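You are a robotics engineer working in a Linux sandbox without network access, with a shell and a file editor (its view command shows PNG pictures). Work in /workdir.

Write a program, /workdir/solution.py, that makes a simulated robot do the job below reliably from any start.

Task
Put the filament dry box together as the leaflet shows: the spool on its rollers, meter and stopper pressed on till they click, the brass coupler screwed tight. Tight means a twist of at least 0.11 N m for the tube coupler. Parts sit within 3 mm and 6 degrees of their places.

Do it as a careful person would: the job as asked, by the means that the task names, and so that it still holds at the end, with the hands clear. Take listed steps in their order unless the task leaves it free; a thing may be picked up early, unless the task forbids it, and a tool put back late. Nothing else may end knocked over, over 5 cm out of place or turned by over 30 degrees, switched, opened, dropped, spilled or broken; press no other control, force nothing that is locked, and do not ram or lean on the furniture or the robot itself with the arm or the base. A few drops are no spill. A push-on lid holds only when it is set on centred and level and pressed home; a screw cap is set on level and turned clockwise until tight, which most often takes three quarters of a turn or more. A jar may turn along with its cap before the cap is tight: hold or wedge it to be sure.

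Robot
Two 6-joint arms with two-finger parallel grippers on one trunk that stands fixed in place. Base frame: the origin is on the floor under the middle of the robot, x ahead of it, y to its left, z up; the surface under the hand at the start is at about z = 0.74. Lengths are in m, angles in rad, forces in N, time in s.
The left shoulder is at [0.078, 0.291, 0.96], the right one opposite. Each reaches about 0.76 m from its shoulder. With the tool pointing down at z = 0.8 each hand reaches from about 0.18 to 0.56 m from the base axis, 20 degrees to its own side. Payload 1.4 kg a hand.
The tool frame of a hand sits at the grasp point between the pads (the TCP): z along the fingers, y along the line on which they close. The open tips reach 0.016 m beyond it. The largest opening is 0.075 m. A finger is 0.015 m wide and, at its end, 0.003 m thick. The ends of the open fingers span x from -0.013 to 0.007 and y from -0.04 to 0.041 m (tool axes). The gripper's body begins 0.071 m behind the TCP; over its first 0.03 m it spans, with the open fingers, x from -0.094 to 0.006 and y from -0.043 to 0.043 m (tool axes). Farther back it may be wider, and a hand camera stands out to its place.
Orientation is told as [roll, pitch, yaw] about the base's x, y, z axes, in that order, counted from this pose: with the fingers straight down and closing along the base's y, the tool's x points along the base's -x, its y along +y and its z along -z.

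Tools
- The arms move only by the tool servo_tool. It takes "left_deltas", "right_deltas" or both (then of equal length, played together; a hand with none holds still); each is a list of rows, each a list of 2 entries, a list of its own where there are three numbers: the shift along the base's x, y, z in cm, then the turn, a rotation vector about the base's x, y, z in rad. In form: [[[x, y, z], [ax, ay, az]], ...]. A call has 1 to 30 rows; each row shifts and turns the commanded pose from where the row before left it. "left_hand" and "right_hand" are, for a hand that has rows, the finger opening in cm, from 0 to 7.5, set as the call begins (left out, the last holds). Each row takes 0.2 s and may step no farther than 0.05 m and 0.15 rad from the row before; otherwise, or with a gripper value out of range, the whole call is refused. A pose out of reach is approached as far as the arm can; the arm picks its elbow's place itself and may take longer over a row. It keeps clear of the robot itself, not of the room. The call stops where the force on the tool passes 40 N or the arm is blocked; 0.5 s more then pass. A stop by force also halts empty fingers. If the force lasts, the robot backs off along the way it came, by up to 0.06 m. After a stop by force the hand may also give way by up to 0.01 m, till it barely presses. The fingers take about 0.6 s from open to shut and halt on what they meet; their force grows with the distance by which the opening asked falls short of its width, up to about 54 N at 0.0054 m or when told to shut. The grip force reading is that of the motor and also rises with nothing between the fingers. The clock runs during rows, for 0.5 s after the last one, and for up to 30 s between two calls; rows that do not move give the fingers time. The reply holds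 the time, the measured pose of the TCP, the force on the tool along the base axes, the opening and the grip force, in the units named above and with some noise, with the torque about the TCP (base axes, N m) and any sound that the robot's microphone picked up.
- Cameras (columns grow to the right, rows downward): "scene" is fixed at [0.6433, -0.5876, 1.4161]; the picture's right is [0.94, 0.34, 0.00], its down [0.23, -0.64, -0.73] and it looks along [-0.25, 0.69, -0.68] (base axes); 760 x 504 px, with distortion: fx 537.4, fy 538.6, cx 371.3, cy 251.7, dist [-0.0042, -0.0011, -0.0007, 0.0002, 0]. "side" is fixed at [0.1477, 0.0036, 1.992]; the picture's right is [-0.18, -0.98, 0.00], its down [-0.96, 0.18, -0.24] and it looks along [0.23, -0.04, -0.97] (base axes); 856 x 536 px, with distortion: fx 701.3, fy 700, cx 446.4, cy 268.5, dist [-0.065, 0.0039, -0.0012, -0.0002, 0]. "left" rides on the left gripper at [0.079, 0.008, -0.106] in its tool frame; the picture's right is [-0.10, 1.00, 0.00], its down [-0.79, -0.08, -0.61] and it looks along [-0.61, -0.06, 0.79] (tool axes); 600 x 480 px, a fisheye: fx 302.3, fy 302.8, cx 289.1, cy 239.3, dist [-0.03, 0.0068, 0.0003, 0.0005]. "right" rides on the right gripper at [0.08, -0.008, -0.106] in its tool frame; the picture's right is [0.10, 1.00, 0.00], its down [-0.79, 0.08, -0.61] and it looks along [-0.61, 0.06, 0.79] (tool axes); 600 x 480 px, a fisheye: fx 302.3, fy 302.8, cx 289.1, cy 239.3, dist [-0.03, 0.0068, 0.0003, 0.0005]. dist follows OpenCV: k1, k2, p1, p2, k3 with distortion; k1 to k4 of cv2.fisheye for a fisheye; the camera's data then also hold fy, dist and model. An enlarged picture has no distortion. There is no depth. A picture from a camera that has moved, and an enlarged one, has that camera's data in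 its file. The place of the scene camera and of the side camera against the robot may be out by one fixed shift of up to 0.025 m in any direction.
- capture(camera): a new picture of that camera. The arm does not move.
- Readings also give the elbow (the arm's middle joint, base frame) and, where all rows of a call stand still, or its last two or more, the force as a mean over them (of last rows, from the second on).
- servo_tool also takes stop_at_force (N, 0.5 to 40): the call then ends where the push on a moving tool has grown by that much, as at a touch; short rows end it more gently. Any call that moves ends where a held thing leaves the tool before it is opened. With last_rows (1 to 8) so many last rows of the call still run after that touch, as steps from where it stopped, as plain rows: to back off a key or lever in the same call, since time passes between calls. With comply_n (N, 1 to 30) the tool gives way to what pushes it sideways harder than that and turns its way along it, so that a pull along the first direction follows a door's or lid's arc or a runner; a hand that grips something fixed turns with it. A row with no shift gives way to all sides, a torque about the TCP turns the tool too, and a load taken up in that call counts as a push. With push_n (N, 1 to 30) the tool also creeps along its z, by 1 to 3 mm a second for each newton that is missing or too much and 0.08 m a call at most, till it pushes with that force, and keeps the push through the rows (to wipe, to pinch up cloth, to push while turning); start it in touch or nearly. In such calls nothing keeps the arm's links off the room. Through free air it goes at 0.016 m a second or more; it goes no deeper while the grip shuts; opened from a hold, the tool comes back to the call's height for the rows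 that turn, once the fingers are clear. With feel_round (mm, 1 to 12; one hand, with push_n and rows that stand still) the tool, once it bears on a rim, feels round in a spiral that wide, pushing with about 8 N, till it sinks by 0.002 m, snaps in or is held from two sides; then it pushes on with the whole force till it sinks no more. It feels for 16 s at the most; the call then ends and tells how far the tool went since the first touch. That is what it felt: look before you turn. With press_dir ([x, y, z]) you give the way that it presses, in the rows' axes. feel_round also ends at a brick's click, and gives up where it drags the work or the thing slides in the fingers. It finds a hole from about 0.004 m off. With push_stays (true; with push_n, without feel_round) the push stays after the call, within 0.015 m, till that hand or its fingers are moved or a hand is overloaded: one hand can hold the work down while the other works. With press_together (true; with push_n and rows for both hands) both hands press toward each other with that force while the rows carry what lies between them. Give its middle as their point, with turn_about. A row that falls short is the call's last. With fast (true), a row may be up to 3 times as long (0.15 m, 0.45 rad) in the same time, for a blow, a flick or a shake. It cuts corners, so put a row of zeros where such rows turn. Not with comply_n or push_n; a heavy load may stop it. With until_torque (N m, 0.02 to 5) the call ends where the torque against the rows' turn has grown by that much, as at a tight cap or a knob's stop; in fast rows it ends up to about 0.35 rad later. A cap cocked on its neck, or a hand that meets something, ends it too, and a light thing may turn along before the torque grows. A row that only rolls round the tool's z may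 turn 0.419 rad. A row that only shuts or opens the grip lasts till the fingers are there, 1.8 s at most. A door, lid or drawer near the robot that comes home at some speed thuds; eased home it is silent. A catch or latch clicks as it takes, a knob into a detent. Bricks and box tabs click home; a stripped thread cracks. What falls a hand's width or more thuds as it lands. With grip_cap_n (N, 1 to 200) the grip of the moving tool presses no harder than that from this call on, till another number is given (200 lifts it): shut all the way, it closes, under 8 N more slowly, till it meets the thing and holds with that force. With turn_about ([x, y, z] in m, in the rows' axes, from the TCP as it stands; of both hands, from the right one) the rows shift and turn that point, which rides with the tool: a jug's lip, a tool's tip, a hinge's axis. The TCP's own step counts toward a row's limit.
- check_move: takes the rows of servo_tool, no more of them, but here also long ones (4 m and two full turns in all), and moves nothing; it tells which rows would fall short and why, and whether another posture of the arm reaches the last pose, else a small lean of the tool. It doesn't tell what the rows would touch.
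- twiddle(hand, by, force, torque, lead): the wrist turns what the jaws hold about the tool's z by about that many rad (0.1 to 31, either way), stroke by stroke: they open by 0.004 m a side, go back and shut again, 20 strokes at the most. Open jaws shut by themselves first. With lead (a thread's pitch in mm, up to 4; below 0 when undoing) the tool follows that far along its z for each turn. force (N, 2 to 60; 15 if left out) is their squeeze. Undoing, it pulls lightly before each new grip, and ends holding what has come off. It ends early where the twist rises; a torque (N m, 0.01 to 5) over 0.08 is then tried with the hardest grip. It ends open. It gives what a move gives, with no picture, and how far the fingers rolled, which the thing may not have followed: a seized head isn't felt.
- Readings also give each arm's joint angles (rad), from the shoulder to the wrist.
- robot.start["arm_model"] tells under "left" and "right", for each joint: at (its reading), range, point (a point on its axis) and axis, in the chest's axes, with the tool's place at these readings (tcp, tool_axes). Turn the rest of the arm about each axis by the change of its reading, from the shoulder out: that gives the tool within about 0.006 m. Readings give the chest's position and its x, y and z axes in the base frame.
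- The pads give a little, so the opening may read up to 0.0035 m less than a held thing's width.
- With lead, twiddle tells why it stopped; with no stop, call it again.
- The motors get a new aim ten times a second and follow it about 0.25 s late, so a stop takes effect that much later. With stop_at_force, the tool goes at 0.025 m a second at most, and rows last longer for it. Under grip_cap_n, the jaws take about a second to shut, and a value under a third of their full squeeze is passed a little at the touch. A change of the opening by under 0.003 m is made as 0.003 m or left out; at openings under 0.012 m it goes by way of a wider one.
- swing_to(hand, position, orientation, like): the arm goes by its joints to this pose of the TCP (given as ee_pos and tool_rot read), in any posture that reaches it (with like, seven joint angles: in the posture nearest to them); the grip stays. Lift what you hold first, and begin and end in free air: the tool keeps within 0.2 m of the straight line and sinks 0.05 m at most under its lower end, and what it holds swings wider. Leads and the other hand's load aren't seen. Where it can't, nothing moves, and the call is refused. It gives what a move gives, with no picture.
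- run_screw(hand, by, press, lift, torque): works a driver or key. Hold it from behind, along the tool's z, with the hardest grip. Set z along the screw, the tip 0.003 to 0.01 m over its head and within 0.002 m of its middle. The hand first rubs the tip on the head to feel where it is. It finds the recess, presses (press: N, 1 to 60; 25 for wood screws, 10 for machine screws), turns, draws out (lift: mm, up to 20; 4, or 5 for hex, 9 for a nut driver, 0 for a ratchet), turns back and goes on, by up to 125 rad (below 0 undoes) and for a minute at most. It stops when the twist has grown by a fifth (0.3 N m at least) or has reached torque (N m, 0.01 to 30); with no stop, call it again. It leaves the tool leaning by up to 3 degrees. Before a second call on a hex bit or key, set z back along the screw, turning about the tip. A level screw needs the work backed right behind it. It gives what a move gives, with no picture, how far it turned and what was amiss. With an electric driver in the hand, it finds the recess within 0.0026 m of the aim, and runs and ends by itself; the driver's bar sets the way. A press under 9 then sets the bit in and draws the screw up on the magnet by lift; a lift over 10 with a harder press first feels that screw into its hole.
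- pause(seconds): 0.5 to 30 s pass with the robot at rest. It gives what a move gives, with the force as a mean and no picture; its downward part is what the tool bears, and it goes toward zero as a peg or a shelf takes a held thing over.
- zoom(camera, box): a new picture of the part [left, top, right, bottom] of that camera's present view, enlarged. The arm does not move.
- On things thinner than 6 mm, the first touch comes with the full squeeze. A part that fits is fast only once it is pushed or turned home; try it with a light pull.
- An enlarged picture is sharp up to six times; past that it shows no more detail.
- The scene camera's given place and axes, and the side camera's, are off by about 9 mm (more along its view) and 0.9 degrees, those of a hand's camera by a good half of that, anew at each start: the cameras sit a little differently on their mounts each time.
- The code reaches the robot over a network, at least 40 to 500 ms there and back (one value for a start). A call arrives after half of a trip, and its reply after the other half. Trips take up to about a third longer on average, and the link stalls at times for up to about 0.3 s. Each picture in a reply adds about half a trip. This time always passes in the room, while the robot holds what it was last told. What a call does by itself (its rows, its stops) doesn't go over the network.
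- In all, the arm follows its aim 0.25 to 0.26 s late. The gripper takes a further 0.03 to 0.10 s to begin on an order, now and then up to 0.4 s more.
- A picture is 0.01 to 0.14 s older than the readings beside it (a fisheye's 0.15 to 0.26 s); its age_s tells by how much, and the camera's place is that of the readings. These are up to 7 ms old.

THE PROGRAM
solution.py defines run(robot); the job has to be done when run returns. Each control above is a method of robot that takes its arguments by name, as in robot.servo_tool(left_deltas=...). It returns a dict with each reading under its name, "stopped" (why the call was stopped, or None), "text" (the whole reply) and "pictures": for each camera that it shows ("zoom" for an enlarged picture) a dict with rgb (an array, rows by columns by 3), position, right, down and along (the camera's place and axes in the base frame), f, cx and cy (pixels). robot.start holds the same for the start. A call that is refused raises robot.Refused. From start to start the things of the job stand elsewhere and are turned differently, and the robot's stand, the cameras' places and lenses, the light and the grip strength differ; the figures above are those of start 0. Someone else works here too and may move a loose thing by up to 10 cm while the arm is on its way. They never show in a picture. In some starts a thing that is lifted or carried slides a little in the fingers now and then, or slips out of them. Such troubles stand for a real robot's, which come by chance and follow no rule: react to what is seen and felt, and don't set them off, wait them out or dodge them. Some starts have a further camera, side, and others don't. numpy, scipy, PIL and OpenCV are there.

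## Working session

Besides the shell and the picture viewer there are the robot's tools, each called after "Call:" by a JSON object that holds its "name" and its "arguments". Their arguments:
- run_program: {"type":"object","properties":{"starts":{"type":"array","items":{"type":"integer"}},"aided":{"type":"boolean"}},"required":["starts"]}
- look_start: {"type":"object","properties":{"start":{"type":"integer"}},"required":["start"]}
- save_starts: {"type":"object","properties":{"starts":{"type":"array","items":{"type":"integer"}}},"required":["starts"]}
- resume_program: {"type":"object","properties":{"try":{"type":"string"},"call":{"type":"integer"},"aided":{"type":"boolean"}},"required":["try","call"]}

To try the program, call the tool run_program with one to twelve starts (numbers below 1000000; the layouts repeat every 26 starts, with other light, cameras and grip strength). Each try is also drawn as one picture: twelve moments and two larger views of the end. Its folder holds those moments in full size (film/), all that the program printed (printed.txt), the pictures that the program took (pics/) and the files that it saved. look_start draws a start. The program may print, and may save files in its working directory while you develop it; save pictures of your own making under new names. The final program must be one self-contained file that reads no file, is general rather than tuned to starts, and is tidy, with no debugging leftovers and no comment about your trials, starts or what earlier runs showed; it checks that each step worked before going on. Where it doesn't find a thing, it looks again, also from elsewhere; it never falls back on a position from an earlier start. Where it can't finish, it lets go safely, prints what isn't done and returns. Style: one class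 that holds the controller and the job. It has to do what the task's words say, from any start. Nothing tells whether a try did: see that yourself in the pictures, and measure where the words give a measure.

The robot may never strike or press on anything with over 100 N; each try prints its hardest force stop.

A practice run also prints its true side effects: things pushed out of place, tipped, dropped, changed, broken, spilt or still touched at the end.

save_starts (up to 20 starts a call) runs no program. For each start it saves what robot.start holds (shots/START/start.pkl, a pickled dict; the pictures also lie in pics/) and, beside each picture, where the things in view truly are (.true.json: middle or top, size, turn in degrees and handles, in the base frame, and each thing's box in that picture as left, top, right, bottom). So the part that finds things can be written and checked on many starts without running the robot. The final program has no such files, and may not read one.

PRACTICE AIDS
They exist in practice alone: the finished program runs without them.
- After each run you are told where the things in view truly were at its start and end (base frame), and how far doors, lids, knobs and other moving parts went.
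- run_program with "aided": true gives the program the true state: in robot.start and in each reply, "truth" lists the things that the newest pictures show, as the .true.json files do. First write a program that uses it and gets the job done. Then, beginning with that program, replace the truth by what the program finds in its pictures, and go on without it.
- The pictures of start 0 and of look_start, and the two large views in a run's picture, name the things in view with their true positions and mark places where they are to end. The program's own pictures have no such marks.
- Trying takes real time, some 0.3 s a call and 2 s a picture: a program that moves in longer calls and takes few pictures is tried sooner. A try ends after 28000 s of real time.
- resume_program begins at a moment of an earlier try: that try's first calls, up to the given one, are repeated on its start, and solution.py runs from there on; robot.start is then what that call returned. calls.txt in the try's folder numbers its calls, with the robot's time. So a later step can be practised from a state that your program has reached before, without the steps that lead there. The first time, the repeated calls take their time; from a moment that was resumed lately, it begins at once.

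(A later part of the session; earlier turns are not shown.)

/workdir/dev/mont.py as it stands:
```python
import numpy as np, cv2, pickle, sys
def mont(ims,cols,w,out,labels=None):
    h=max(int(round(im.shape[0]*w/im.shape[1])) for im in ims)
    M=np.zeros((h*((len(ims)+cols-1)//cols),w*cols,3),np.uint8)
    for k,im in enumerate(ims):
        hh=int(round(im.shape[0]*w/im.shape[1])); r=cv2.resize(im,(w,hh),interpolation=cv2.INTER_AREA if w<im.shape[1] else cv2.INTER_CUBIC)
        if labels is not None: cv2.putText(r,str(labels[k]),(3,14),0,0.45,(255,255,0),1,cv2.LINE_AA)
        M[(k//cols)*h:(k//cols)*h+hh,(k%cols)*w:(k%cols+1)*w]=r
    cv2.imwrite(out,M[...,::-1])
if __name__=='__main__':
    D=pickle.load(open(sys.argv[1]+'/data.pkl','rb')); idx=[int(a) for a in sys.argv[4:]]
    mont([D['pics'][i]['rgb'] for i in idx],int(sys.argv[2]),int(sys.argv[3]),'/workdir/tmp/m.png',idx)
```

View /workdir/tmp/m145.png

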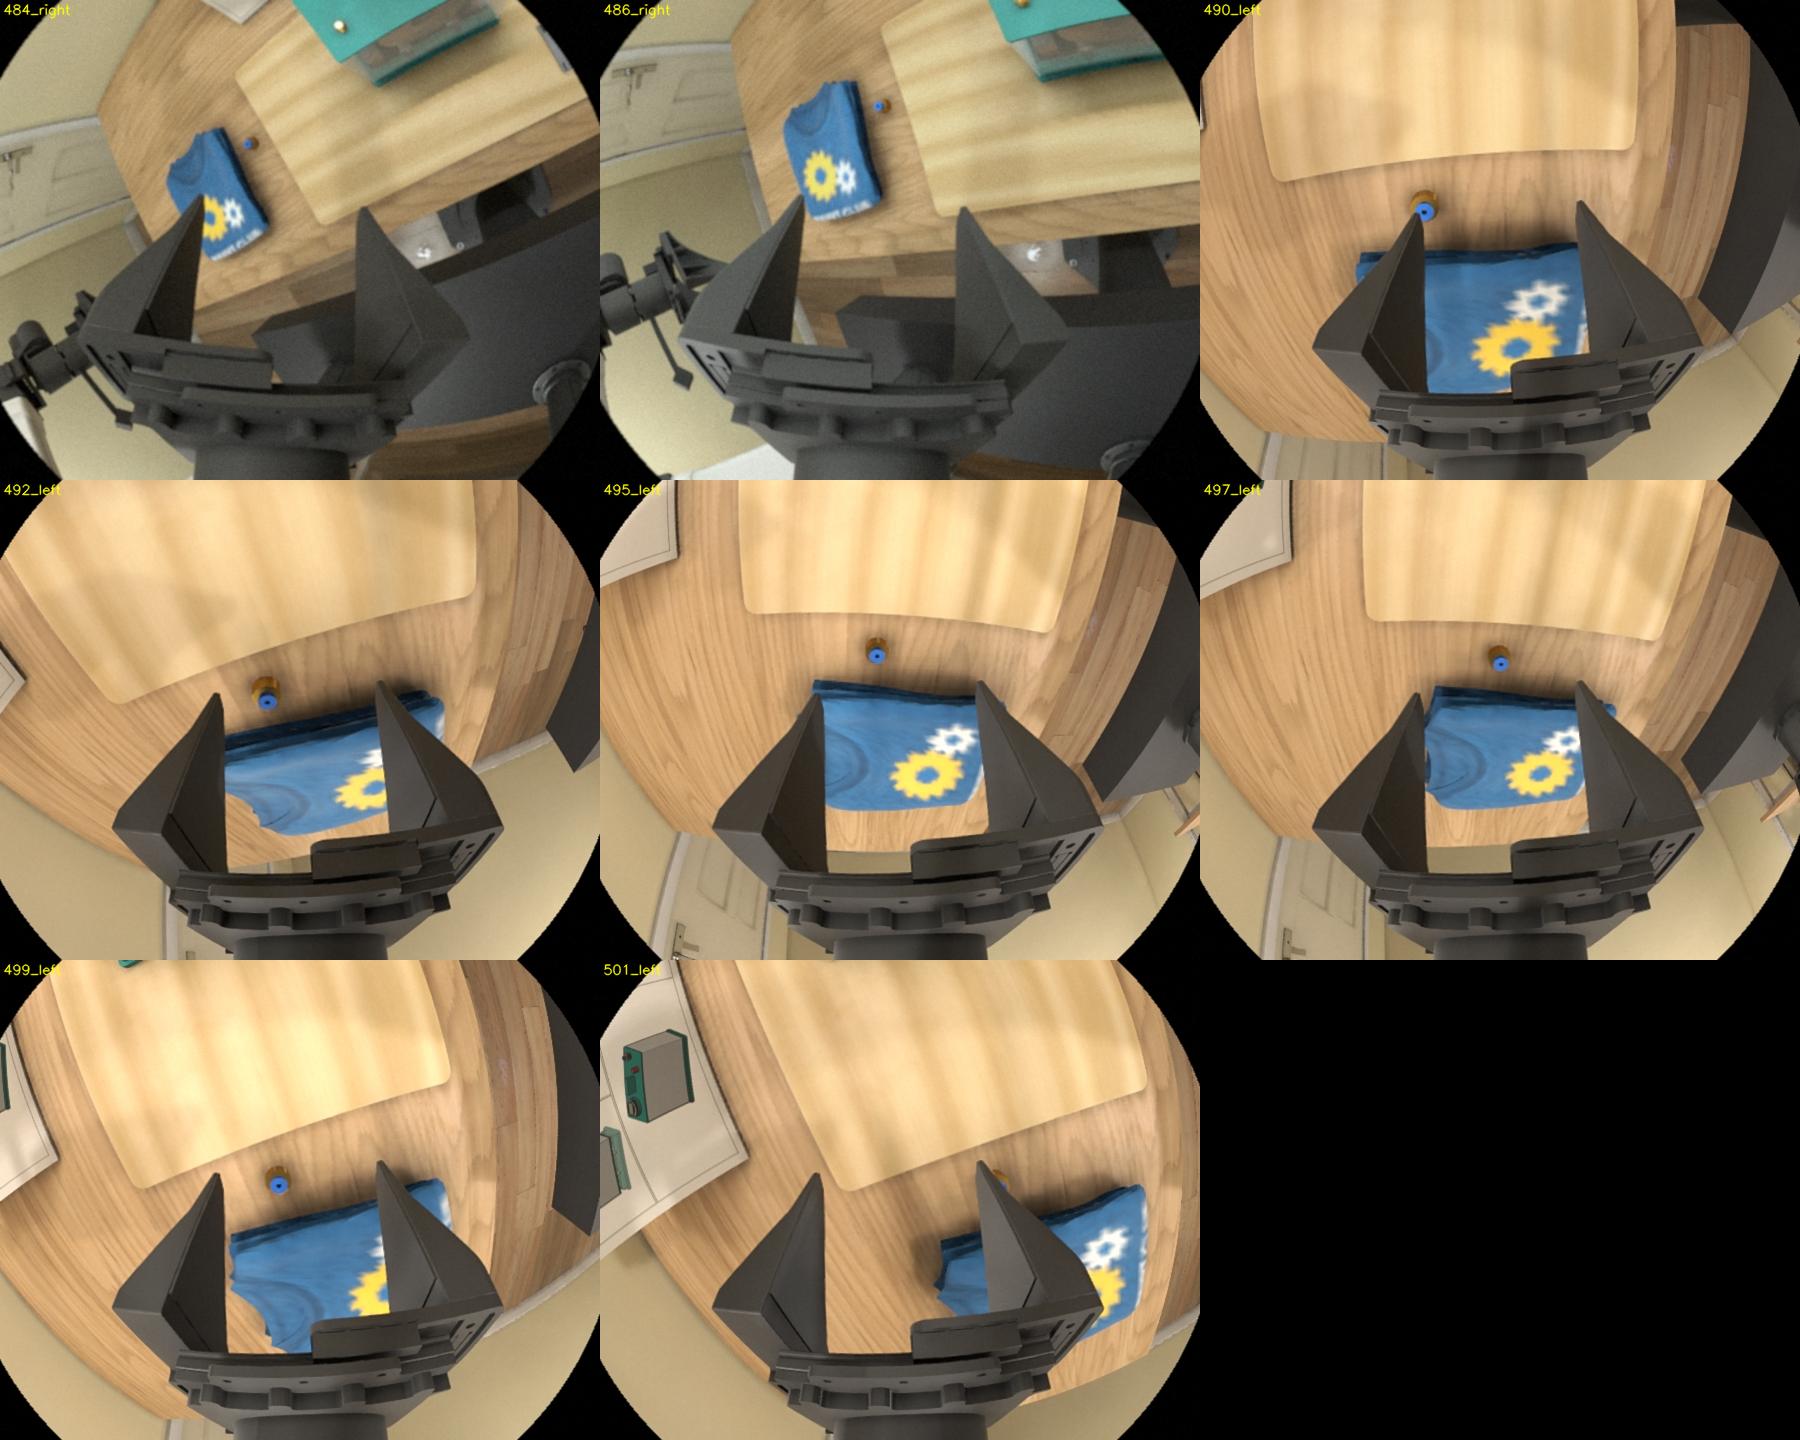

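```bash
cd /workdir && cat src/f_search.py; sed -n 1,70p src/c_models.py
```

```text
# ---------------------------------------------------------------- searching by colour

WOOD_COLOURED = ("lit granule", "lit card")
LARGE = 0.35        # things of this size lie flat on the table
GLIMPSE = 0.1       # a view with less of a thing's edges can't tell that it is gone
LIKELY = 0.55       # least score of a thing that is searched for
SURE, CLEAR, PLAIN = 0.22, 0.45, 0.6        # shares of edges found: the least that counts, good, very good
# Radii (mm) of two circles on a part's end, and how many times as bright as the outer the inner is at least on its top.
TOP_FACES = {"stopper": ((2.5, 6.7), 0.8), "meter": ((7.5, 17.5), 1.55)}


def spots_in(area, spacing):
    return block(*(np.arange(low, high, spacing) for low, high in area.T), (BOARD + 0.014,))


def open_sight(view):
    """Which pixels of a view are covered neither by the hand nor by the rim of the lens."""
    if view.open is None:
        height, width = view.rgb.shape[:2]
        grid = np.stack(np.meshgrid(np.arange(3, width, 6), np.arange(3, height, 6)), -1)
        rays = sight_lines(view.lens, grid.reshape(-1, 2))
        free = (rays[:, 2] > np.cos(58 * DEG)) & ~hidden(view.pose[:3, 3], carry(view.pose, rays), view.blockers)
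        free = cv2.erode(free.reshape(grid.shape[:2]).astype(np.uint8), np.ones((3, 3)))
        view.open = cv2.resize(free, (width, height), interpolation=cv2.INTER_NEAREST)
    return view.open


def depth_map(view, others):
    """Distance from the camera to the (shape, pose) pairs, for each pixel of a view."""
    height, width = view.rgb.shape[:2]
    grid = np.stack(np.meshgrid(np.arange(2, width, 4), np.arange(2, height, 4)), -1)
    depths = first_hits(view.pose[:3, 3], sight_lines(view.lens, grid.reshape(-1, 2)) @ view.pose[:3, :3].T, others)
    depths = np.minimum(depths, 9).reshape(grid.shape[:2]).astype(np.float32)
    return cv2.resize(cv2.erode(depths, np.ones((2, 2))), (width, height), interpolation=cv2.INTER_NEAREST)


def colour_volumes(views, paints, axes, others):
    """For each paint and each voxel (z, x, y) of a grid, the share of the views in which the voxel shows that paint."""
    floor = np.stack(np.meshgrid(*axes[:2], [0], indexing="ij"), -1)[:, :, 0].astype(np.float32)
    votes = np.zeros((len(axes[2]), *floor.shape[:2], len(paints)), np.float32)
    weights = np.full((*votes.shape[:3], 1), 5, np.float32)
    for view in views:
        tones = np.log(cv2.GaussianBlur(view.rgb.astype(np.float32), (0, 0), 1.05) + 4) - view.tone
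        layers = [likeness(tones, PAINT_NAMES.index(paint)) for paint in paints] + [open_sight(view) * depth_map(view, others)]
        layers = np.dstack(layers).astype(np.float32)
        for k, height in enumerate(axes[2]):
            local = carry((inverse(view.pose) @ shift(Z * height)).astype(np.float32), floor)
            shown = cv2.remap(layers, project(view.lens, local).astype(np.float32), None, cv2.INTER_NEAREST)
            distances = length(local)[..., None]
            weight = (distances < shown[..., -1:]) * (local[..., 2:] > 0.02) / (0.04 + distances ** 2)
            votes[k] += weight * shown[..., :-1]
            weights[k] += weight
    return np.ascontiguousarray(np.moveaxis(votes / weights, -1, 0))


@functools.lru_cache
def templates(name, rest):
    """For each paint of a resting thing, points about it with the share of the views from above that show them so."""
    kind, tilt = KINDS[name], KINDS[name].rests[rest][0]
    corners = carry(tilt, kind.shape.corners)
    low, high = corners.min(0), corners.max(0)
    points = np.random.default_rng(0).uniform(low - kind.voxel * (X + Y) * 2.5, high + kind.voxel * (2.5 - Z), (6000, 3))
    seen = []
    for k in range(14):
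        eye = (low + high) / 2 + turn(Z * k * 2.4) @ turn(Y * 0.23 * np.sqrt(k)) @ Z * 0.4
        local = carry(inverse(tilt), np.r_[[eye], points])
        seen.append(cast(kind.shape, local[0], unit(local[1:] - local[0]))[1])
    seen, result = np.array(seen), []
    for paint in kind.paints:
        shares = np.mean(seen == PAINT_NAMES.index(paint.split()[-1]), 0, np.float32)
        unlike = (shares < 0.3 * shares.max()) & (np.mean(seen < 0, 0) < (0.35 if paint in WOOD_COLOURED else 2))
        chosen = np.r_[np.flatnonzero(shares >= 0.65 * shares.max())[:50], np.flatnonzero(unlike)[:80]]
        result.append((points[chosen] - Z * low[2], shares[chosen]))
    return shift(-Z * low[2]) @ tilt, result


def concordance(volume, cells, shares, size):
    """For each place of a template in a volume, how well the two agree: 1 if fully, 0 if not at all."""
    total, squares, products = np.zeros((3, *size), np.float32)
    for (i, j, k), share in zip(cells, shares - shares.mean()):
        window = volume[k, i:i + size[0], j:j + size[1]]
        total += window
        squares += window * window
        products += share * window
    return 2 * products / (squares - 2 * shares.mean() * total + shares @ shares + 1e-3)


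def search(kind, views, area, levels, others=()):
    """Likely poses of a kind of thing that rests at one of the levels, the best first."""
    rests = [templates(kind.name, rest) for rest in range(len(kind.rests))]
    every = np.concatenate([points for _, paints in rests for points, _ in paints])
    pad = int(length(every[:, :2]).max() / kind.voxel) + 1
    axes = [np.arange(low - pad * kind.voxel, high + pad * kind.voxel, kind.voxel) for low, high in area.T]
    axes.append(np.arange(min(levels), max(levels) + every[:, 2].max() + kind.voxel, kind.voxel))
    volumes = colour_volumes(views, kind.paints, axes, others)
    size, found = np.array(volumes.shape[2:]) - 2 * pad, []
    for number, ((_, yaws), (rest, paints)) in enumerate(zip(kind.rests, rests)):
        for yaw, level in itertools.product(yaws, levels):
            frame, scores = standing(Z * level, yaw * DEG), -0.12 * (number > 0) - 0.05 * (level > levels[0])
            for volume, (points, shares) in zip(volumes, paints):
                cells = np.round((carry(frame, points) - Z * axes[2][0]) / kind.voxel).astype(int) + [pad, pad, 0]
                scores = scores + concordance(volume, cells, shares, size) / len(paints)
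            peaks = np.argwhere((scores == cv2.dilate(scores, np.ones((7, 7)))) & (scores > 0.15))
            found += [Record(score=scores[i, j], pose=shift([axes[0][i + pad], axes[1][j + pad], 0]) @ frame @ rest)
                      for i, j in peaks]
    return sorted(found, key=lambda guess: -guess.score)[:1500]


def distinct(guesses, apart, turned=np.pi):
    """The guesses without those that lie as near to a better one as the given distance and angle."""
    kept = []
    for guess in guesses:
        if not any(length(guess.pose[:3, 3] - other.pose[:3, 3]) < apart
                   and np.trace(guess.pose[:3, :3].T @ other.pose[:3, :3]) >= 1 + 2 * np.cos(turned) - 1e-6 for other in kept):
            kept.append(guess)
            if len(kept) == 70:
                break
    return kept


def best_views(views, points, others, count):
    """The views that show most of some points, from nearby and from different sides."""
    usable = []
    for view in views:
        eye, shown = view.pose[:3, 3], points[in_picture(view, points, 8)]
        share = np.sum(~hidden(eye, shown, [*view.blockers, *others])) / len(points)
        if share > 0.2:
            usable.append(Record(view=view, direction=unit(eye - points.mean(0)), merit=share / length(eye - points.mean(0))))
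    chosen = []
    while usable and len(chosen) < count:
        best = usable.pop(int(np.argmax([each.merit for each in usable])))
        chosen.append(best.view)
        for each in usable:
            each.merit *= min(1, 0.5 + length(each.direction - best.direction))
    return chosen


def is_likely(candidate):
    return candidate.score > LIKELY or candidate.support > 1.2 * SURE


def candidates(kind, views, area, levels, things):
    """Poses of a kind of thing whose colours and edges the views show where no known thing is, the best first.

    The edges are checked where the colours fit best, and at the other places till they fit somewhere.
    """
    others = [(thing.kind.shape, thing.pose) for thing in things]
    solids = [solid for thing in things for solid in placed(thing.kind.solids, thing.pose)]
    guesses = search(kind, views, area, levels, others)
    if guesses:
        cores = carry_each(np.array([guess.pose for guess in guesses]), kind.core)
        guesses = list(itertools.compress(guesses, clearance(cores, np.zeros(cores.shape[1]), solids) > -0.008))
    grain, found = kind.voxel / MM, []
    spread = np.array([2 * kind.voxel] * 3 + [0.12] * 3)
    if kind.size > LARGE:
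        spread[2:5] = 0.001, 0.002, 0.002
    for rank, guess in enumerate(distinct(guesses, 4 * kind.voxel, 28 * DEG)):
        if (rank >= 16 or guess.score < 0.55 * guesses[0].score) and any(map(is_likely, found)):
            break
        chosen = best_views(views, carry(guess.pose, kind.core), others, 4)
        result = fit(kind.shape, guess.pose, chosen, spread, (2.5 * grain, 1.6 * grain, grain, 3, 2.5), 160, others=others)
        result.score = result.support + 0.5 * guess.score
        if all(length(result.pose[:3, 3] - thing.pose[:3, 3]) > 0.012 for thing in things if thing.kind is kind):
            found.append(result)
        for view in chosen:
            view.blurs.clear()
    return sorted(found, key=lambda result: -result.score)


def is_gone(thing, views, others):
    """Whether views show a thing's place, but not the thing."""
    chosen = best_views(views, carry(thing.pose, thing.kind.core), others, 4)
    found = fit(thing.kind.shape, thing.pose, chosen, np.repeat([0.003, 0.05], 3), (5, 3, 2.5), 160, others=others)
    return found.seen > 5 * GLIMPSE and found.support < 0.7 * SURE


def contrast(view, patches, average):
    """How many times as bright a view shows the first of two patches of points as the second; nan if the robot hides one."""
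    pixels = project(view.lens, carry(inverse(view.pose), patches))
    shades = cv2.remap(view.rgb, pixels.astype(np.float32), None, cv2.INTER_LINEAR).mean(2) + 1
    shown = [~hidden(view.pose[:3, 3], patch, view.blockers) for patch in patches]
    first, second = (average(shade[free]) if free.mean() > 0.4 else np.nan for shade, free in zip(shades, shown))
    return first / second


def is_upside_down(thing, views):
    """Whether views show the stopper's hole or the meter's blank back at the end that its pose has as its top."""
    radii, least = TOP_FACES[thing.name]
    circles, evidence = np.multiply.outer(radii, np.c_[ring(48), np.zeros(48)]) * MM, []
    for view in views:
        eye = carry(inverse(thing.pose), view.pose[:3, 3])
        end = thing.pose @ shift(Z * np.sign(eye[2]) * thing.kind.shape.high[2])
        like_top = np.log(contrast(view, carry(end, circles), np.median) / least)
        evidence.append(like_top * np.sign(eye[2]) * max(abs(unit(eye)[2]) - 0.3, 0) / length(eye) ** 2)
    return np.nansum(evidence) < 0


def reads_upside_down(meter, views):
    """Whether views show the blank corner of the meter's display opposite to where a pose has it."""
    corner = block(np.linspace(-11, -4, 8), np.linspace(-6, -2.5, 4), (8,)) * MM
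    return np.nansum([np.log(contrast(view, carry(meter, [corner, corner * [-1, -1, 1]]), np.mean)) for view in views]) < 0

# ---------------------------------------------------------------- the kit and the gripper (mm)

def base_solids():
    solids = [("teal", slab(102, 48, 6, (0, 7)))]
    for s in (-1, 1):
        for x0, x1, c0, c1 in ((-95, -39.4, 2, 1.5), (-32.6, 32.6, 1.5, 1.5), (39.4, 95, 1.5, 2)):
            solids.append(("teal", np.r_[block((x0, x1), (s * 31, s * 40), (1, 25)),
                                         block((x0 + c0, x1 - c1), (s * 31, s * 38), (28.8,))]))
        solids += [("teal", block((-95, 95), (s * 31, s * 40), (1, 19))),
                   ("teal", block((-95, 95), (s * 38, s * 40), (1, 24.9))),
                   ("teal", block((s * 62, s * 65.5), (-31, 31), (1, 23.7))),
                   ("teal", block((s * 90.5, s * 94), (-31, 31), (1, 23.7)))]
        solids += [("teal", block((e * 62, e * 94), (s * 26.5, s * 31), (1, 23.7))) for e in (-1, 1)]
    return solids


def hood_shape(teal):
    solids = [(teal, slab(99, 44, 4, (140.3, 143))),
              (teal, np.r_[slab(21.8, 6.8, 2, (142, 165)), slab(20.3, 5.3, 1, (166.8,))]),
              ("white", lathe([(4.9, 143), (4.9, 150.2), (3.9, 151.2)], (46, -22), 20)),
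              ("brass", lathe([(5, 143), (5, 150), (4, 151)], (76, 16), 20))]
    ring = lathe([(20.8, 142), (20.8, 149.3), (24.3, 142), (24.3, 149.3)], (-62, 0), 24).reshape(4, 24, 3)
    solids += [(teal, np.r_[ring[:, k - 1], ring[:, k]]) for k in range(24)]
    for s in (-1, 1):
        solids += [(teal, block((-98.6, 98.6), (s * 41.2, s * 44), (0, 6))),
                   (teal, block((s * 96.3, s * 98.7), (-43.9, 43.9), (0, 6)))]
    return shape(*solids)


def both_ends(*solids):
    return [(paint, points * [1, 1, s]) for paint, points in solids for s in (-1, 1)]


def basket_shape():
    rim = [slab(145 - inset, 115 - inset, 20 - inset, (0,)) for inset in (0, 4.5)]
    order = np.argsort(np.arctan2(rim[0][:, 1], rim[0][:, 0]))
    outer, inner = rim[0][order], rim[1][order]
    walls = [np.array([outer[k - 1], outer[k], inner[k - 1], inner[k]]) for k in range(len(order))]
    return shape(*[("paper", np.r_[wall, wall + Z * 60]) for wall in walls])


SPOOL = [("purple", lathe([(53.7, -19.5), (53.7, 19.5)], sides=48)),
         *both_ends(("card", lathe([(60, 19.5), (60, 22)], sides=48)), ("black", lathe([(16, 0), (16, 22.05)], sides=24)))]
CARTRIDGE = [("grey", np.r_[slab(11, 25, 2, (-27.8, 27.8)), slab(9.8, 23.8, 1, (-29, 29))]),
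             ("granule", block((-11.05, 11.05), (-21.4, 21.4), (-22.1, 22.1))),
             ("granule", block((-7.25, 7.25), (-25.05, 25.05), (-22.1, 22.1)))]
LEAFLET_SLANT = 30 * DEG
SHAPES = {
    "leaflet": shape(("paper", carry(spin(Y * LEAFLET_SLANT), block((0, 3), (-210, 210), (1, 297))))),
    "basket": basket_shape(),
    "board": shape(("pale", slab(285, 150, 8, (0, 6))), ("grey", block((147, 243), (-110, -42), (5, 8.5))),
                   *[("grey", np.r_[block((156, 244), (50, 110), (5, 9)), block(end, (50, 110), (21,))])
                     for end in ((156, 159), (241, 244))]),
    "base": shape(*base_solids()),
    "loaded base": shape(*base_solids(), *[(paint, points[:, [0, 2, 1]] + Z * 79) for paint, points in SPOOL],
                         *[(paint, points + [x, 0, 36.5]) for paint, points in CARTRIDGE for x in (-78, 78)]),
    "hood": hood_shape("teal"),
    "fallen hood": hood_shape("green"),
    "roller": shape(("white", lathe([(8, -25), (8, 25)], sides=24)),
                    *both_ends(("white", lathe([(8, 24), (10.5, 26.5), (10.5, 29.6)], sides=24)),
                               ("any", lathe([(2.3, 27), (2.3, 36.5)], sides=16)))),
    "spool": shape(*SPOOL),
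    "cartridge": shape(*CARTRIDGE),
    "meter": shape(("black", lathe([(20.35, -8), (20.35, 7), (19.35, 8)])),
                   ("display", block((-15.1, 15.1), (-8.75, 8.75), (0, 8.05)))),
    "stopper": shape(("red", lathe([(8.5, -7.7), (8.5, 6.2), (7, 7.7)])), ("any", lathe([(5.2, -7.75), (5.2, 0)], sides=24))),
    "coupler": shape(("brass", lathe([(10.7, -9), (10.7, 3)])), ("blue", lathe([(6, 3), (6, 7.5)])),
                     ("blue", lathe([(7, 7), (7, 9)])), ("any", lathe([(2, 8), (2, 9.02)], sides=24))),
}
```

```bash
cd /workdir && awk '$1>200 && $1<620 {printf "%s:%s ", $1, substr($4,1,2)}' runs/047_start141/calls.txt; echo; ls runs/047_start141/pics | sort -n | grep png | tr '\n' ' ' | sed 's/.png//g'
```

```text
201:se 202:se 203:zo 204:se 205:zo 206:se 207:se 208:se 209:se 210:zo 211:se 212:se 213:se 214:se 215:se 216:zo 217:se 218:zo 219:zo 220:se 221:zo 222:zo 223:se 224:se 225:se 226:se 227:se 228:zo 229:zo 230:se 231:se 232:se 233:se 234:se 235:zo 236:zo 237:se 238:se 239:se 240:zo 241:se 242:se 243:se 244:zo 245:zo 246:zo 247:zo 248:zo 249:se 250:se 251:se 252:zo 253:se 254:se 255:se 256:zo 257:se 258:se 259:se 260:se 261:se 262:zo 263:se 264:zo 265:zo 266:se 267:zo 268:zo 269:se 270:zo 271:zo 272:se 273:se 274:se 275:se 276:se 277:zo 278:zo 279:se 280:se 281:se 282:zo 283:zo 284:se 285:se 286:se 287:se 288:zo 289:zo 290:se 291:se 292:se 293:zo 294:se 295:se 296:se 297:zo 298:zo 299:zo 300:zo 301:se 302:zo 303:se 304:se 305:zo 306:se 307:se 308:se 309:se 310:se 311:se 312:se 313:ca 314:se 315:ca 316:se 317:ca 318:se 319:ca 320:se 321:zo 322:se 323:se 324:se 325:se 326:zo 327:se 328:se 329:se 330:se 331:zo 332:se 333:se 334:zo 335:zo 336:se 337:zo 338:zo 339:se 340:zo 341:zo 342:se 343:zo 344:zo 345:se 346:zo 347:zo 348:se 349:se 350:se 351:se 352:zo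 353:zo 354:se 355:se 356:se 357:se 358:se 359:zo 360:zo 361:se 362:se 363:se 364:zo 365:se 366:zo 367:se 368:se 369:se 370:se 371:se 372:zo 373:se 374:se 375:se 376:se 377:se 378:se 379:se 380:zo 381:se 382:zo 383:zo 384:se 385:zo 386:zo 387:se 388:se 389:se 390:se 391:se 392:zo 393:zo 394:se 395:se 396:se 397:se 398:zo 399:zo 400:se 401:se 402:se 403:zo 404:zo 405:se 406:se 407:se 408:zo 409:se 410:zo 411:se 412:se 413:se 414:se 415:se 416:se 417:se 418:se 419:se 420:se 421:se 422:zo 423:se 424:se 425:se 426:zo 427:se 428:se 429:se 430:se 431:se 432:zo 433:se 434:se 435:se 436:se 437:se 438:se 439:zo 440:se 441:se 442:zo 443:zo 444:se 445:zo 446:zo 447:se 448:se 449:zo 450:zo 451:se 452:se 453:se 454:zo 455:zo 456:se 457:se 458:se 459:zo 460:se 461:zo 462:se 463:se 464:se 465:se 466:se 467:se 468:se 469:se 470:se 471:zo 472:se 473:se 474:zo 475:se 476:se 477:se 478:zo 479:se 480:se 481:se 482:se 483:se 484:zo 485:se 486:zo 487:zo 488:se 489:zo 490:zo 491:se 492:se 493:se 494:se 495:se 496:zo 497:zo 498:se 499:se 500:se 501:se 502:se 503:zo 504:zo 505:se 506:se 507:se 508:se 509:se 510:zo 511:zo 512:se 513:zo 514:zo 515:se 516:se 517:zo 518:zo 519:se 520:se 521:se 522:se 523:se 524:se 525:se 526:se 527:se 528:se 529:se 530:se 531:zo 532:se 533:zo 534:se 535:se 536:se 537:se 538:zo 539:se 540:se 541:se 542:se 543:se 544:se 545:se 546:se 547:se 548:se 549:se 550:se 551:se 552:se 553:se 554:se 555:se 556:se 557:sw 558:se 559:se 560:se 561:sw 562:se 563:se 564:se 565:se 566:zo 567:se 568:se 569:se 570:zo 571:se 572:se 573:se 574:se 575:se 576:se 577:se 578:se 579:se 580:se 581:se 582:se 583:se 584:se 585:se 586:se 587:se 588:se 589:se 590:se 591:sw 592:se 593:se 594:se 595:sw 596:se 597:se 598:se 599:se 600:zo 601:se 602:se 603:zo 604:se 605:se 606:se 607:se 608:se 609:se 610:se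 611:se 612:se 613:se 614:se 615:se 616:se 617:se 618:se 619:se 
000_left 000_right 000_scene 000_side 003_right 005_zoom 006_right 009_zoom 010_right 013_right 015_right 018_right 020_right 023_right 026_left 029_zoom 030_left 034_zoom 035_left 038_left 040_left 043_left 045_left 048_left 054_zoom 057_zoom 064_zoom 067_zoom 068_zoom 070_zoom 071_zoom 078_zoom 079_zoom 082_zoom 083_zoom 089_zoom 090_zoom 094_zoom 097_zoom 101_zoom 105_zoom 107_zoom 108_zoom 110_zoom 111_zoom 118_zoom 119_zoom 125_zoom 126_zoom 130_zoom 136_zoom 140_zoom 148_zoom 152_zoom 153_zoom 155_zoom 156_zoom 160_zoom 161_zoom 166_zoom 167_zoom 173_zoom 174_zoom 176_zoom 177_zoom 183_zoom 184_zoom 188_zoom 191_zoom 196_zoom 199_zoom 201_zoom 209_zoom 215_zoom 219_zoom 224_zoom 227_zoom 235_zoom 237_zoom 242_zoom 249_zoom 251_zoom 252_zoom 254_zoom 255_zoom 261_zoom 262_zoom 269_zoom 270_zoom 274_zoom 279_zoom 280_zoom 281_zoom 282_zoom 283_zoom 287_zoom 291_zoom 298_zoom 300_zoom 301_zoom 303_zoom 304_zoom 306_zoom 307_zoom 314_zoom 315_zoom 319_zoom 320_zoom 325_zoom 326_zoom 330_zoom 335_zoom 336_zoom 337_zoom 338_zoom 340_zoom 343_zoom 352_left 354_left 356_left 358_left 361_zoom 366_zoom 371_zoom 374_zoom 375_zoom 377_zoom 378_zoom 381_zoom 382_zoom 384_zoom 385_zoom 387_zoom 388_zoom 393_zoom 394_zoom 400_zoom 401_zoom 406_zoom 408_zoom 414_zoom 422_zoom 424_zoom 425_zoom 428_zoom 429_zoom 435_zoom 436_zoom 441_zoom 442_zoom 446_zoom 447_zoom 451_zoom 453_zoom 466_zoom 470_zoom 476_zoom 484_zoom 487_zoom 488_zoom 490_zoom 491_zoom 494_zoom 495_zoom 499_zoom 500_zoom 504_zoom 506_zoom 517_zoom 520_zoom 524_zoom 530_zoom 532_zoom 533_zoom 535_zoom 536_zoom 543_zoom 544_zoom 550_zoom 551_zoom 557_zoom 558_zoom 560_zoom 561_zoom 564_zoom 565_zoom 579_zoom 581_zoom 586_zoom 615_zoom 619_zoom 650_zoom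 653_zoom 675_zoom 678_zoom 683_zoom 711_zoom 714_zoom 744_zoom 748_zoom 782_zoom 785_zoom 812_zoom 816_zoom 837_zoom 840_zoom 843_zoom 852_zoom 855_zoom 856_zoom 857_zoom 858_zoom 859_zoom 
```

View /workdir/runs/047_start141/film.png

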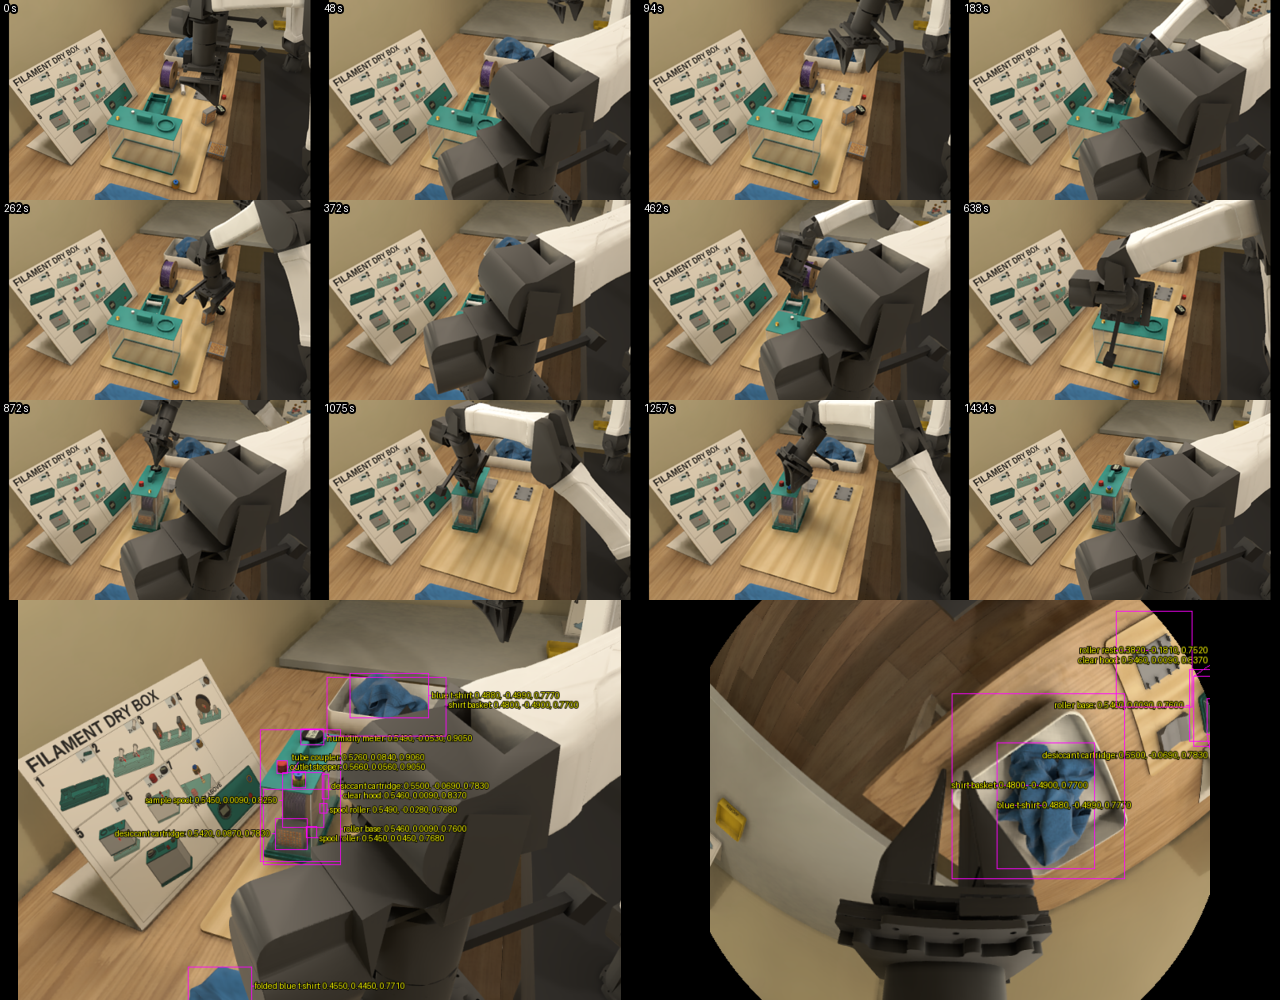

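```bash
cd /workdir && sed -n '550,566p;585,600p' runs/047_start141/calls.txt | tr '\n' ';'; echo; grep swing runs/047_start141/calls.txt | tr '\n' ';'; python3 - <<'EOF'
import cv2,numpy as np,glob
F=sorted(glob.glob('/workdir/runs/047_start141/film/*'))
ims=[cv2.imread(F[k]) for k in (7,9,10)]
cv2.imwrite('/workdir/tmp/m.png',np.hstack(ims))
EOF
cat dev/harness.py dev/devjob.py bak/sol_dev.py
```

```text
550 1012.7 s servo_tool;551 1014.8 s servo_tool;552 1016.9 s servo_tool;553 1018.7 s servo_tool;554 1019.8 s servo_tool;555 1020.9 s servo_tool;556 1023.5 s servo_tool;557 1024.4 s swing_to;558 1025.5 s servo_tool;559 1026.6 s servo_tool;560 1028.0 s servo_tool;561 1029.0 s swing_to;562 1030.0 s servo_tool;563 1031.1 s servo_tool;564 1037.9 s servo_tool;565 1038.9 s servo_tool;566 1039.1 s zoom;585 1071.0 s servo_tool;586 1073.1 s servo_tool;587 1074.3 s servo_tool;588 1075.4 s servo_tool;589 1076.5 s servo_tool;590 1079.1 s servo_tool;591 1080.0 s swing_to;592 1081.1 s servo_tool;593 1082.2 s servo_tool;594 1083.8 s servo_tool;595 1084.7 s swing_to;596 1085.8 s servo_tool;597 1086.6 s servo_tool;598 1093.4 s servo_tool;599 1094.3 s servo_tool;600 1094.4 s zoom;
557 1024.4 s swing_to;561 1029.0 s swing_to;591 1080.0 s swing_to;595 1084.7 s swing_to;653 1183.2 s swing_to;687 1239.8 s swing_to;720 1295.2 s swing_to;724 1299.7 s swing_to;753 1348.3 s swing_to;"""dev harness: loads src/*.py, records replies, replays them"""
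import sys,os,glob,pickle,time,traceback,shutil
os.environ.setdefault('OPENBLAS_NUM_THREADS','1')
sys.path.insert(0,'/workdir/dev')
SRC=os.environ.get('SRC','/workdir/src')
SOURCE=''.join(open(f).read() for f in sorted(glob.glob(SRC+'/[a-y]*.py')))
def load(text,name):
    open(name,'w').write(text); exec(compile(text,name,'exec'),globals())
load(SOURCE,os.path.abspath('loaded.py') if '/runs/' in os.getcwd() else '/workdir/tmp/loaded.py')
cv2.setNumThreads(1)
np.set_printoptions(suppress=True,precision=1,linewidth=170)
NAMES={'roller base':'base','clear hood':'hood','sample spool':'spool','spool roller':'roller','desiccant cartridge':'cartridge','humidity meter':'meter','outlet stopper':'stopper','tube coupler':'coupler','dry box leaflet':'leaflet','shirt basket':'basket'}
class Tap:
    """wraps the robot; keeps replies (without pixels) and the newest truth"""
    def __init__(s,robot):
        s.r=robot; s.start=robot.start; s.Refused=robot.Refused; s.log=[]; s.truth={}; s.n=0; s.t=0; s.note(robot.start)
    def note(s,r):
        s.t=r.get('t',s.t); new={}
        for t in r.get('truth') or []:
            if t['name'] in NAMES: new.setdefault(NAMES[t['name']],[]).append(t)
        for k,v in new.items():
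            if k in('roller','cartridge') and len(v)<2:
                v=v+sorted(s.truth.get(k,[]),key=lambda t:-length(np.subtract(t['centre'],v[0]['centre'])))[:1]
            s.truth[k]=v
    def __getattr__(s,name):
        def f(**k):
            s.n+=1
            try: r=getattr(s.r,name)(**k)
            except s.Refused as e: s.log.append((name,k,str(e))); raise
            c=dict(r)
            if 'pictures' in c: c['pictures']={a:{x:y for x,y in p.items() if x!='rgb'} for a,p in c['pictures'].items()}
            s.log.append((name,k,c)); s.note(r); return r
        return f
    def save(s): pickle.dump(dict(start=dict(s.start),log=s.log),open('tape.pkl','wb'))
class Done(BaseException): pass
class Replay:
    class Refused(Exception): pass
    def __init__(s,folder,stop=10**9):
        d=pickle.load(open(folder+'/tape.pkl','rb')); s.start=d['start']; s.log=d['log']; s.i=0; s.folder=folder; s.stop=stop
        s.files=[f for f in sorted(glob.glob(folder+'/pics/*.png'),key=lambda f:int(os.path.basename(f).split('_')[0])) if not os.path.basename(f).startswith('000_')]
        s.files=s.files[-sum(len(r.get('pictures') or {}) for _,_,r in s.log if not isinstance(r,str)):]
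    def __getattr__(s,name):
        def f(**k):
            if s.i>=min(len(s.log),s.stop): raise Done('end of tape')
            n,kk,r=s.log[s.i]; s.i+=1
            if n!=name: raise Done(f'diverged at {s.i}: {name} vs {n}')
            if isinstance(r,str): raise s.Refused(r)
            r=dict(r)
            if r.get('pictures'): r['pictures']={a:{**p,'rgb':cv2.imread(s.files.pop(0))[...,::-1].copy()} for a,p in r['pictures'].items()}
            return r
        return f
def centre_of(thing,frame=None):
    frame=thing.pose if frame is None else frame
    return carry(frame,thing.kind.shape.centre)
def overlay(view,items,k=1,crop=False):
    im=np.clip(view.rgb.astype(np.float32)*170/np.exp(view.tone[1]),0,255).astype(np.uint8)
    im=cv2.resize(im,None,fx=k,fy=k,interpolation=cv2.INTER_CUBIC); allp=[]
    for n,(model,frame) in enumerate(items):
        pixel=length(carry(frame,model.centre)-view.pose[:3,3])/view.lens['f']
        e=visible_edges(model,frame,view,max(.3*MM,pixel*.5),int(np.clip(length(model.high-model.low)/pixel*k*1.2,60,900)),[it for j,it in enumerate(items) if j!=n])
        px=(project(view.lens,carry(inverse(view.pose)@frame,e.points))+.5)*k-.5; allp.append(px)
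        for x,y in px: cv2.circle(im,(int(x*16),int(y*16)),16,(255,0,255),-1,cv2.LINE_AA,4)
    if crop and sum(map(len,allp))>5:
        a=np.concatenate(allp); c=(a.min(0)+a.max(0))/2; h=int((a.max(0)-a.min(0)).max()*.6+12)
        im=cv2.getRectSubPix(im,(2*h,2*h),(float(int(c[0]))+.5,float(int(c[1]))+.5))
    return im
from mont import mont
"""logging subclass + checkpoints"""
from harness import *
import harness, io
class P(pickle.Pickler):
    def persistent_id(s,o):
        if isinstance(o,Record) and 'voxel' in vars(o): return 'upset' if o is UPSET_METER else o.name
class U(pickle.Unpickler):
    def persistent_load(s,p): return UPSET_METER if p=='upset' else KINDS[p]
def mm(v): return np.round(np.asarray(v)*1000,1)
_fit=harness.fit; LAST=[None]
def fit_logged(*a,**k):
    LAST[0]=_fit(*a,**k); return LAST[0]
harness.fit=fit_logged
_cand=harness.candidates
def cand_logged(kind,views,area,levels,things,*a):
    t0=time.process_time(); r=_cand(kind,views,area,levels,things,*a)
    print('    cand',kind.name,len(levels),'levels',f'{time.process_time()-t0:.0f}s',[(round(c.support*100),round(c.score*100),mm(c.pose[:3,3]).round().astype(int).tolist()) for c in r[:3]]); return r
harness.candidates=cand_logged
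class Dev(DryBoxJob):
    verbose=1
    def log(s,*a): print(f'[{s.robot.n} {s.robot.t:.0f}s]',*a)
    def save(s,tag):
        d={k:v for k,v in vars(s).items() if k not in('robot','reply','heard','_v','_press')}
        for v in s.views: v.blurs={}
        if tag!='survey': d['views']=[]
        d['_n']=s.robot.n; d['_truth']=s.robot.truth
        P(open(f'state_{tag}.pkl','wb')).dump(d); s.log('checkpoint',tag)
    @classmethod
    def resume(cls,tap,path):
        s=cls.__new__(cls); d=U(open(path,'rb')).load(); tap.n=d.pop('_n'); tap.truth={**d.pop('_truth'),**tap.truth}
        vars(s).update(d); s.robot=tap; s.heard=''; s.reply=tap.start
        for t in s.things.values(): t.fast=getattr(t,'fast',False); t.turned=getattr(t,'turned',0.)
        for a in s.arms: a.mishaps=getattr(a,'mishaps',[]); a.adrift=getattr(a,'adrift',False)
        return s
    def shot(s,tag,view,items):
        cv2.imwrite(f'o_{s.robot.n:04d}_{tag}.jpg',overlay(view,items)[...,::-1])
    def refit(s,thing,view,*a,**k):
        p=thing.pose; r=super().refit(thing,view,*a,**k); f=LAST[0]
        s.log('  refit',thing.name,f'sup {f.support:.2f} seen {f.seen:.2f} moved',mm(between(p,f.pose)))
        s.shot(thing.name.replace(' ',''),view,[(thing.kind.shape,f.pose)]); return r
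    def best_fit(s,*a):
        LAST[0]=r=super().best_fit(*a); return r
    def sight_fingers(s,arm,views):
        r=super().sight_fingers(arm,views); s.log('  fingers',arm.name,f'{r:.2f}',mm(between(arm.reported_mount,arm.mount))); return r
    def orient(s,thing,views):
        p=thing.pose; super().orient(thing,views); a=length(between(p,thing.pose)[3:])/DEG
        if a>1: s.log('  ORIENT',thing.name,f'by {a:.0f} now {np.arccos(np.clip(thing.pose[2,2],-1,1))/DEG:.0f}',[t['tilt'] for t in s.robot.truth.get(thing.name,[])])
    def judge(s,arm,thing):
        r=super().judge(arm,thing); m=s.misfit(thing); s.log('  judge',thing.name,r,mm(m[:2]),f'{m[2]/DEG:.1f}deg',thing.fast,f'{thing.turned:.2f}',s.truth_rel(thing.kind.name)); return r
    def best_poke(s,thing):
        r=super().best_poke(thing); s.log('PRESS',thing.name,r.arm.name,f'cost {r.cost:.2f} tilt {np.arccos(-r.poke[2,2])/DEG:.0f}'); return r
    def entered(s,thing):
        r=super().entered(thing); m=s.misfit(thing); s.log('  entered',r,mm(m[:2]),f'{m[2]/DEG:.1f}deg',s.truth_rel(thing.kind.name)); return r
    def inspect(s,parts):
        s.log('INSPECT',[p.name for p in parts]); return super().inspect(parts)
    def close_up(s,*a):
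        s._v=super().close_up(*a); return s._v
    def check_hold(s,arm):
        g=arm.grasp; super().check_hold(arm); f=LAST[0]
        s.log('  hold',f'open {arm.opening*1000:.1f} sup {f.support:.2f} seen {f.seen:.2f} moved',mm(between(g,arm.grasp)))
        s.shot('hold',s._v,[(arm.held.kind.shape,f.pose)])
    def off(s,arm,frame): return mm(arm.held.pose[:3,3]-frame[:3,3])
    def dip(s,arm,carrier,seat):
        super().dip(arm,carrier,seat); s.log('  dip: off',s.off(arm,carrier.pose@seat),'rim',mm(arm.held.kind.rim))
    def bear_down(s,arm):
        s._press=(true_tool(arm),TIPS)
        try: return super().bear_down(arm)
        finally: s._press=None
    _press=None
    def send(s,arm,*a,**k):
        r=super().send(arm,*a,**k)
        if s._press:
            T,p=s._press; N=true_tool(arm); s.log('   press',mm(carry(N,p)-carry(T,p)),mm(between(T,N)[3:]),'F',arm.force,'T',mm(arm.torque),'lead',mm(arm.command-arm.joints).round())
        return r
    def drive(s,arm,*a,**k):
        p=true_tool(arm); r=super().drive(arm,*a,**k)
        if sys._getframe(1).f_code.co_name=='screw': s.log('  stroke',len(a[0]),mm(between(p,true_tool(arm))),'F',arm.force,'T',mm(arm.torque),s.tr())
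        return r
    def tr(s):
        T=s.robot.truth; return [(T[n][0]['yaw'],T[n][0]['centre'][2]) for n in('coupler','hood') if n in T]
    def install(s,thing):
        if is_home(thing) and not s.lost: return
        super().install(thing); s.log('PLACED',thing.name,s.truth_rel(thing.kind.name))
    def settle(s,arm,goal,point=PAD,*a,**k):
        n=s.robot.n; fl=k.get('fall',a[2] if len(a)>2 else Z)
        def e():
            d=carry(goal,point)-carry(true_tool(arm),point); d[:2]-=fl[:2]/fl[2]*d[2]; return mm(np.r_[d,between(true_tool(arm),goal)[3:]])
        e0=e()
        r=super().settle(arm,goal,point,*a,**k); s.log('  settle',e0[:3],'->',e(),s.robot.n-n,'steps'); return r
    def find(s,thing):
        s.log('FIND',thing.name,mm(thing.pose[:3,3])); super().find(thing); s.log('  found',mm(centre_of(thing)),'z-axis',thing.pose[:3,2].round(2).tolist(),[(t['centre'],t['tilt']) for t in s.robot.truth.get(thing.kind.name,[])])
    def grasp(s,plan):
        thing=plan.thing; t=thing.pose@plan.grip; s.log('TAKE',thing.name,plan.arm.name,f'cost {plan.cost:.2f} width {plan.width*1000:.0f} tilt {np.arccos(-t[2,2])/DEG:.0f} to {plan.carrier.name}'); super().grasp(plan)
    def lower(s,arm,frame,*a):
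        n=s.robot.n; super().lower(arm,frame,*a); s.log('  lower: off',s.off(arm,frame),'F',arm.force,s.robot.n-n,'steps')
    def read(s,reply):
        super().read(reply); s.watch()
        t=reply.get('text','')
        if reply.get('stopped') or 'heard' in t or 'out of reach' in t: s.log('  !!',[l.replace('; the commanded pose is now the measured one','.') for l in t.split('\n') if not l.startswith(('left_','right_','chest','t:','left joints','right joints'))])
    def watch(s):
        old=getattr(s,'_seen',None) or {}; s._seen={k:[np.array(t['centre']) for t in v] for k,v in s.robot.truth.items()}
        busy=[a.held.kind.name for a in s.arms if a.held is not None]; last=getattr(s,'_busy',{}); last.update({b:s.robot.n for b in busy}); s._busy=last
        for k,v in s._seen.items():
            if k in s.things and s.things[k].carrier is not None and k!='hood' or k+' 1' in s.things and s.things[k+' 2'].carrier is not None: continue
            for p in v:
                if k in old and len(old[k])==len(v) and s.robot.n-last.get(k,-9)>1 and min(length(p-o) for o in old[k])>0.006: s.log('  MOVED',k,'to',mm(p),'from',[mm(o).tolist() for o in old[k]])
    def truth_rel(s,name):
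        T=s.robot.truth; b=T['base'][0]; B=standing(np.array(b['centre'])-[0,0,.0145],b['yaw']*DEG)
        return [(mm(carry(inverse(B),t['centre'])).tolist(),t['yaw']-b['yaw'],t['tilt']) for t in T.get(name,[])]
def start(robot,state=None):
    sys.stdout=open('log.txt','w',buffering=1)
    tap=Tap(robot); return Dev.resume(tap,state) if state else Dev(tap)
import sys; sys.path.insert(0,'/workdir/dev')
from devjob import *
class X(Dev):
    def survey(s):
        super().survey(); s.save("survey")
    @contextlib.contextmanager
    def trying(s):
        with super().trying():
            try: yield
            except ValueError: traceback.print_exc(file=sys.stdout); raise
def run(robot):
    sys.stdout=open('log.txt','w',buffering=1)
    job=X(Tap(robot))
    try: job.run()
    except Exception: traceback.print_exc(file=sys.stdout)
    finally: job.robot.save(); job.save('end'); print('CPU',time.process_time(),'RSS',__import__('resource').getrusage(0).ru_maxrss//1024)
```

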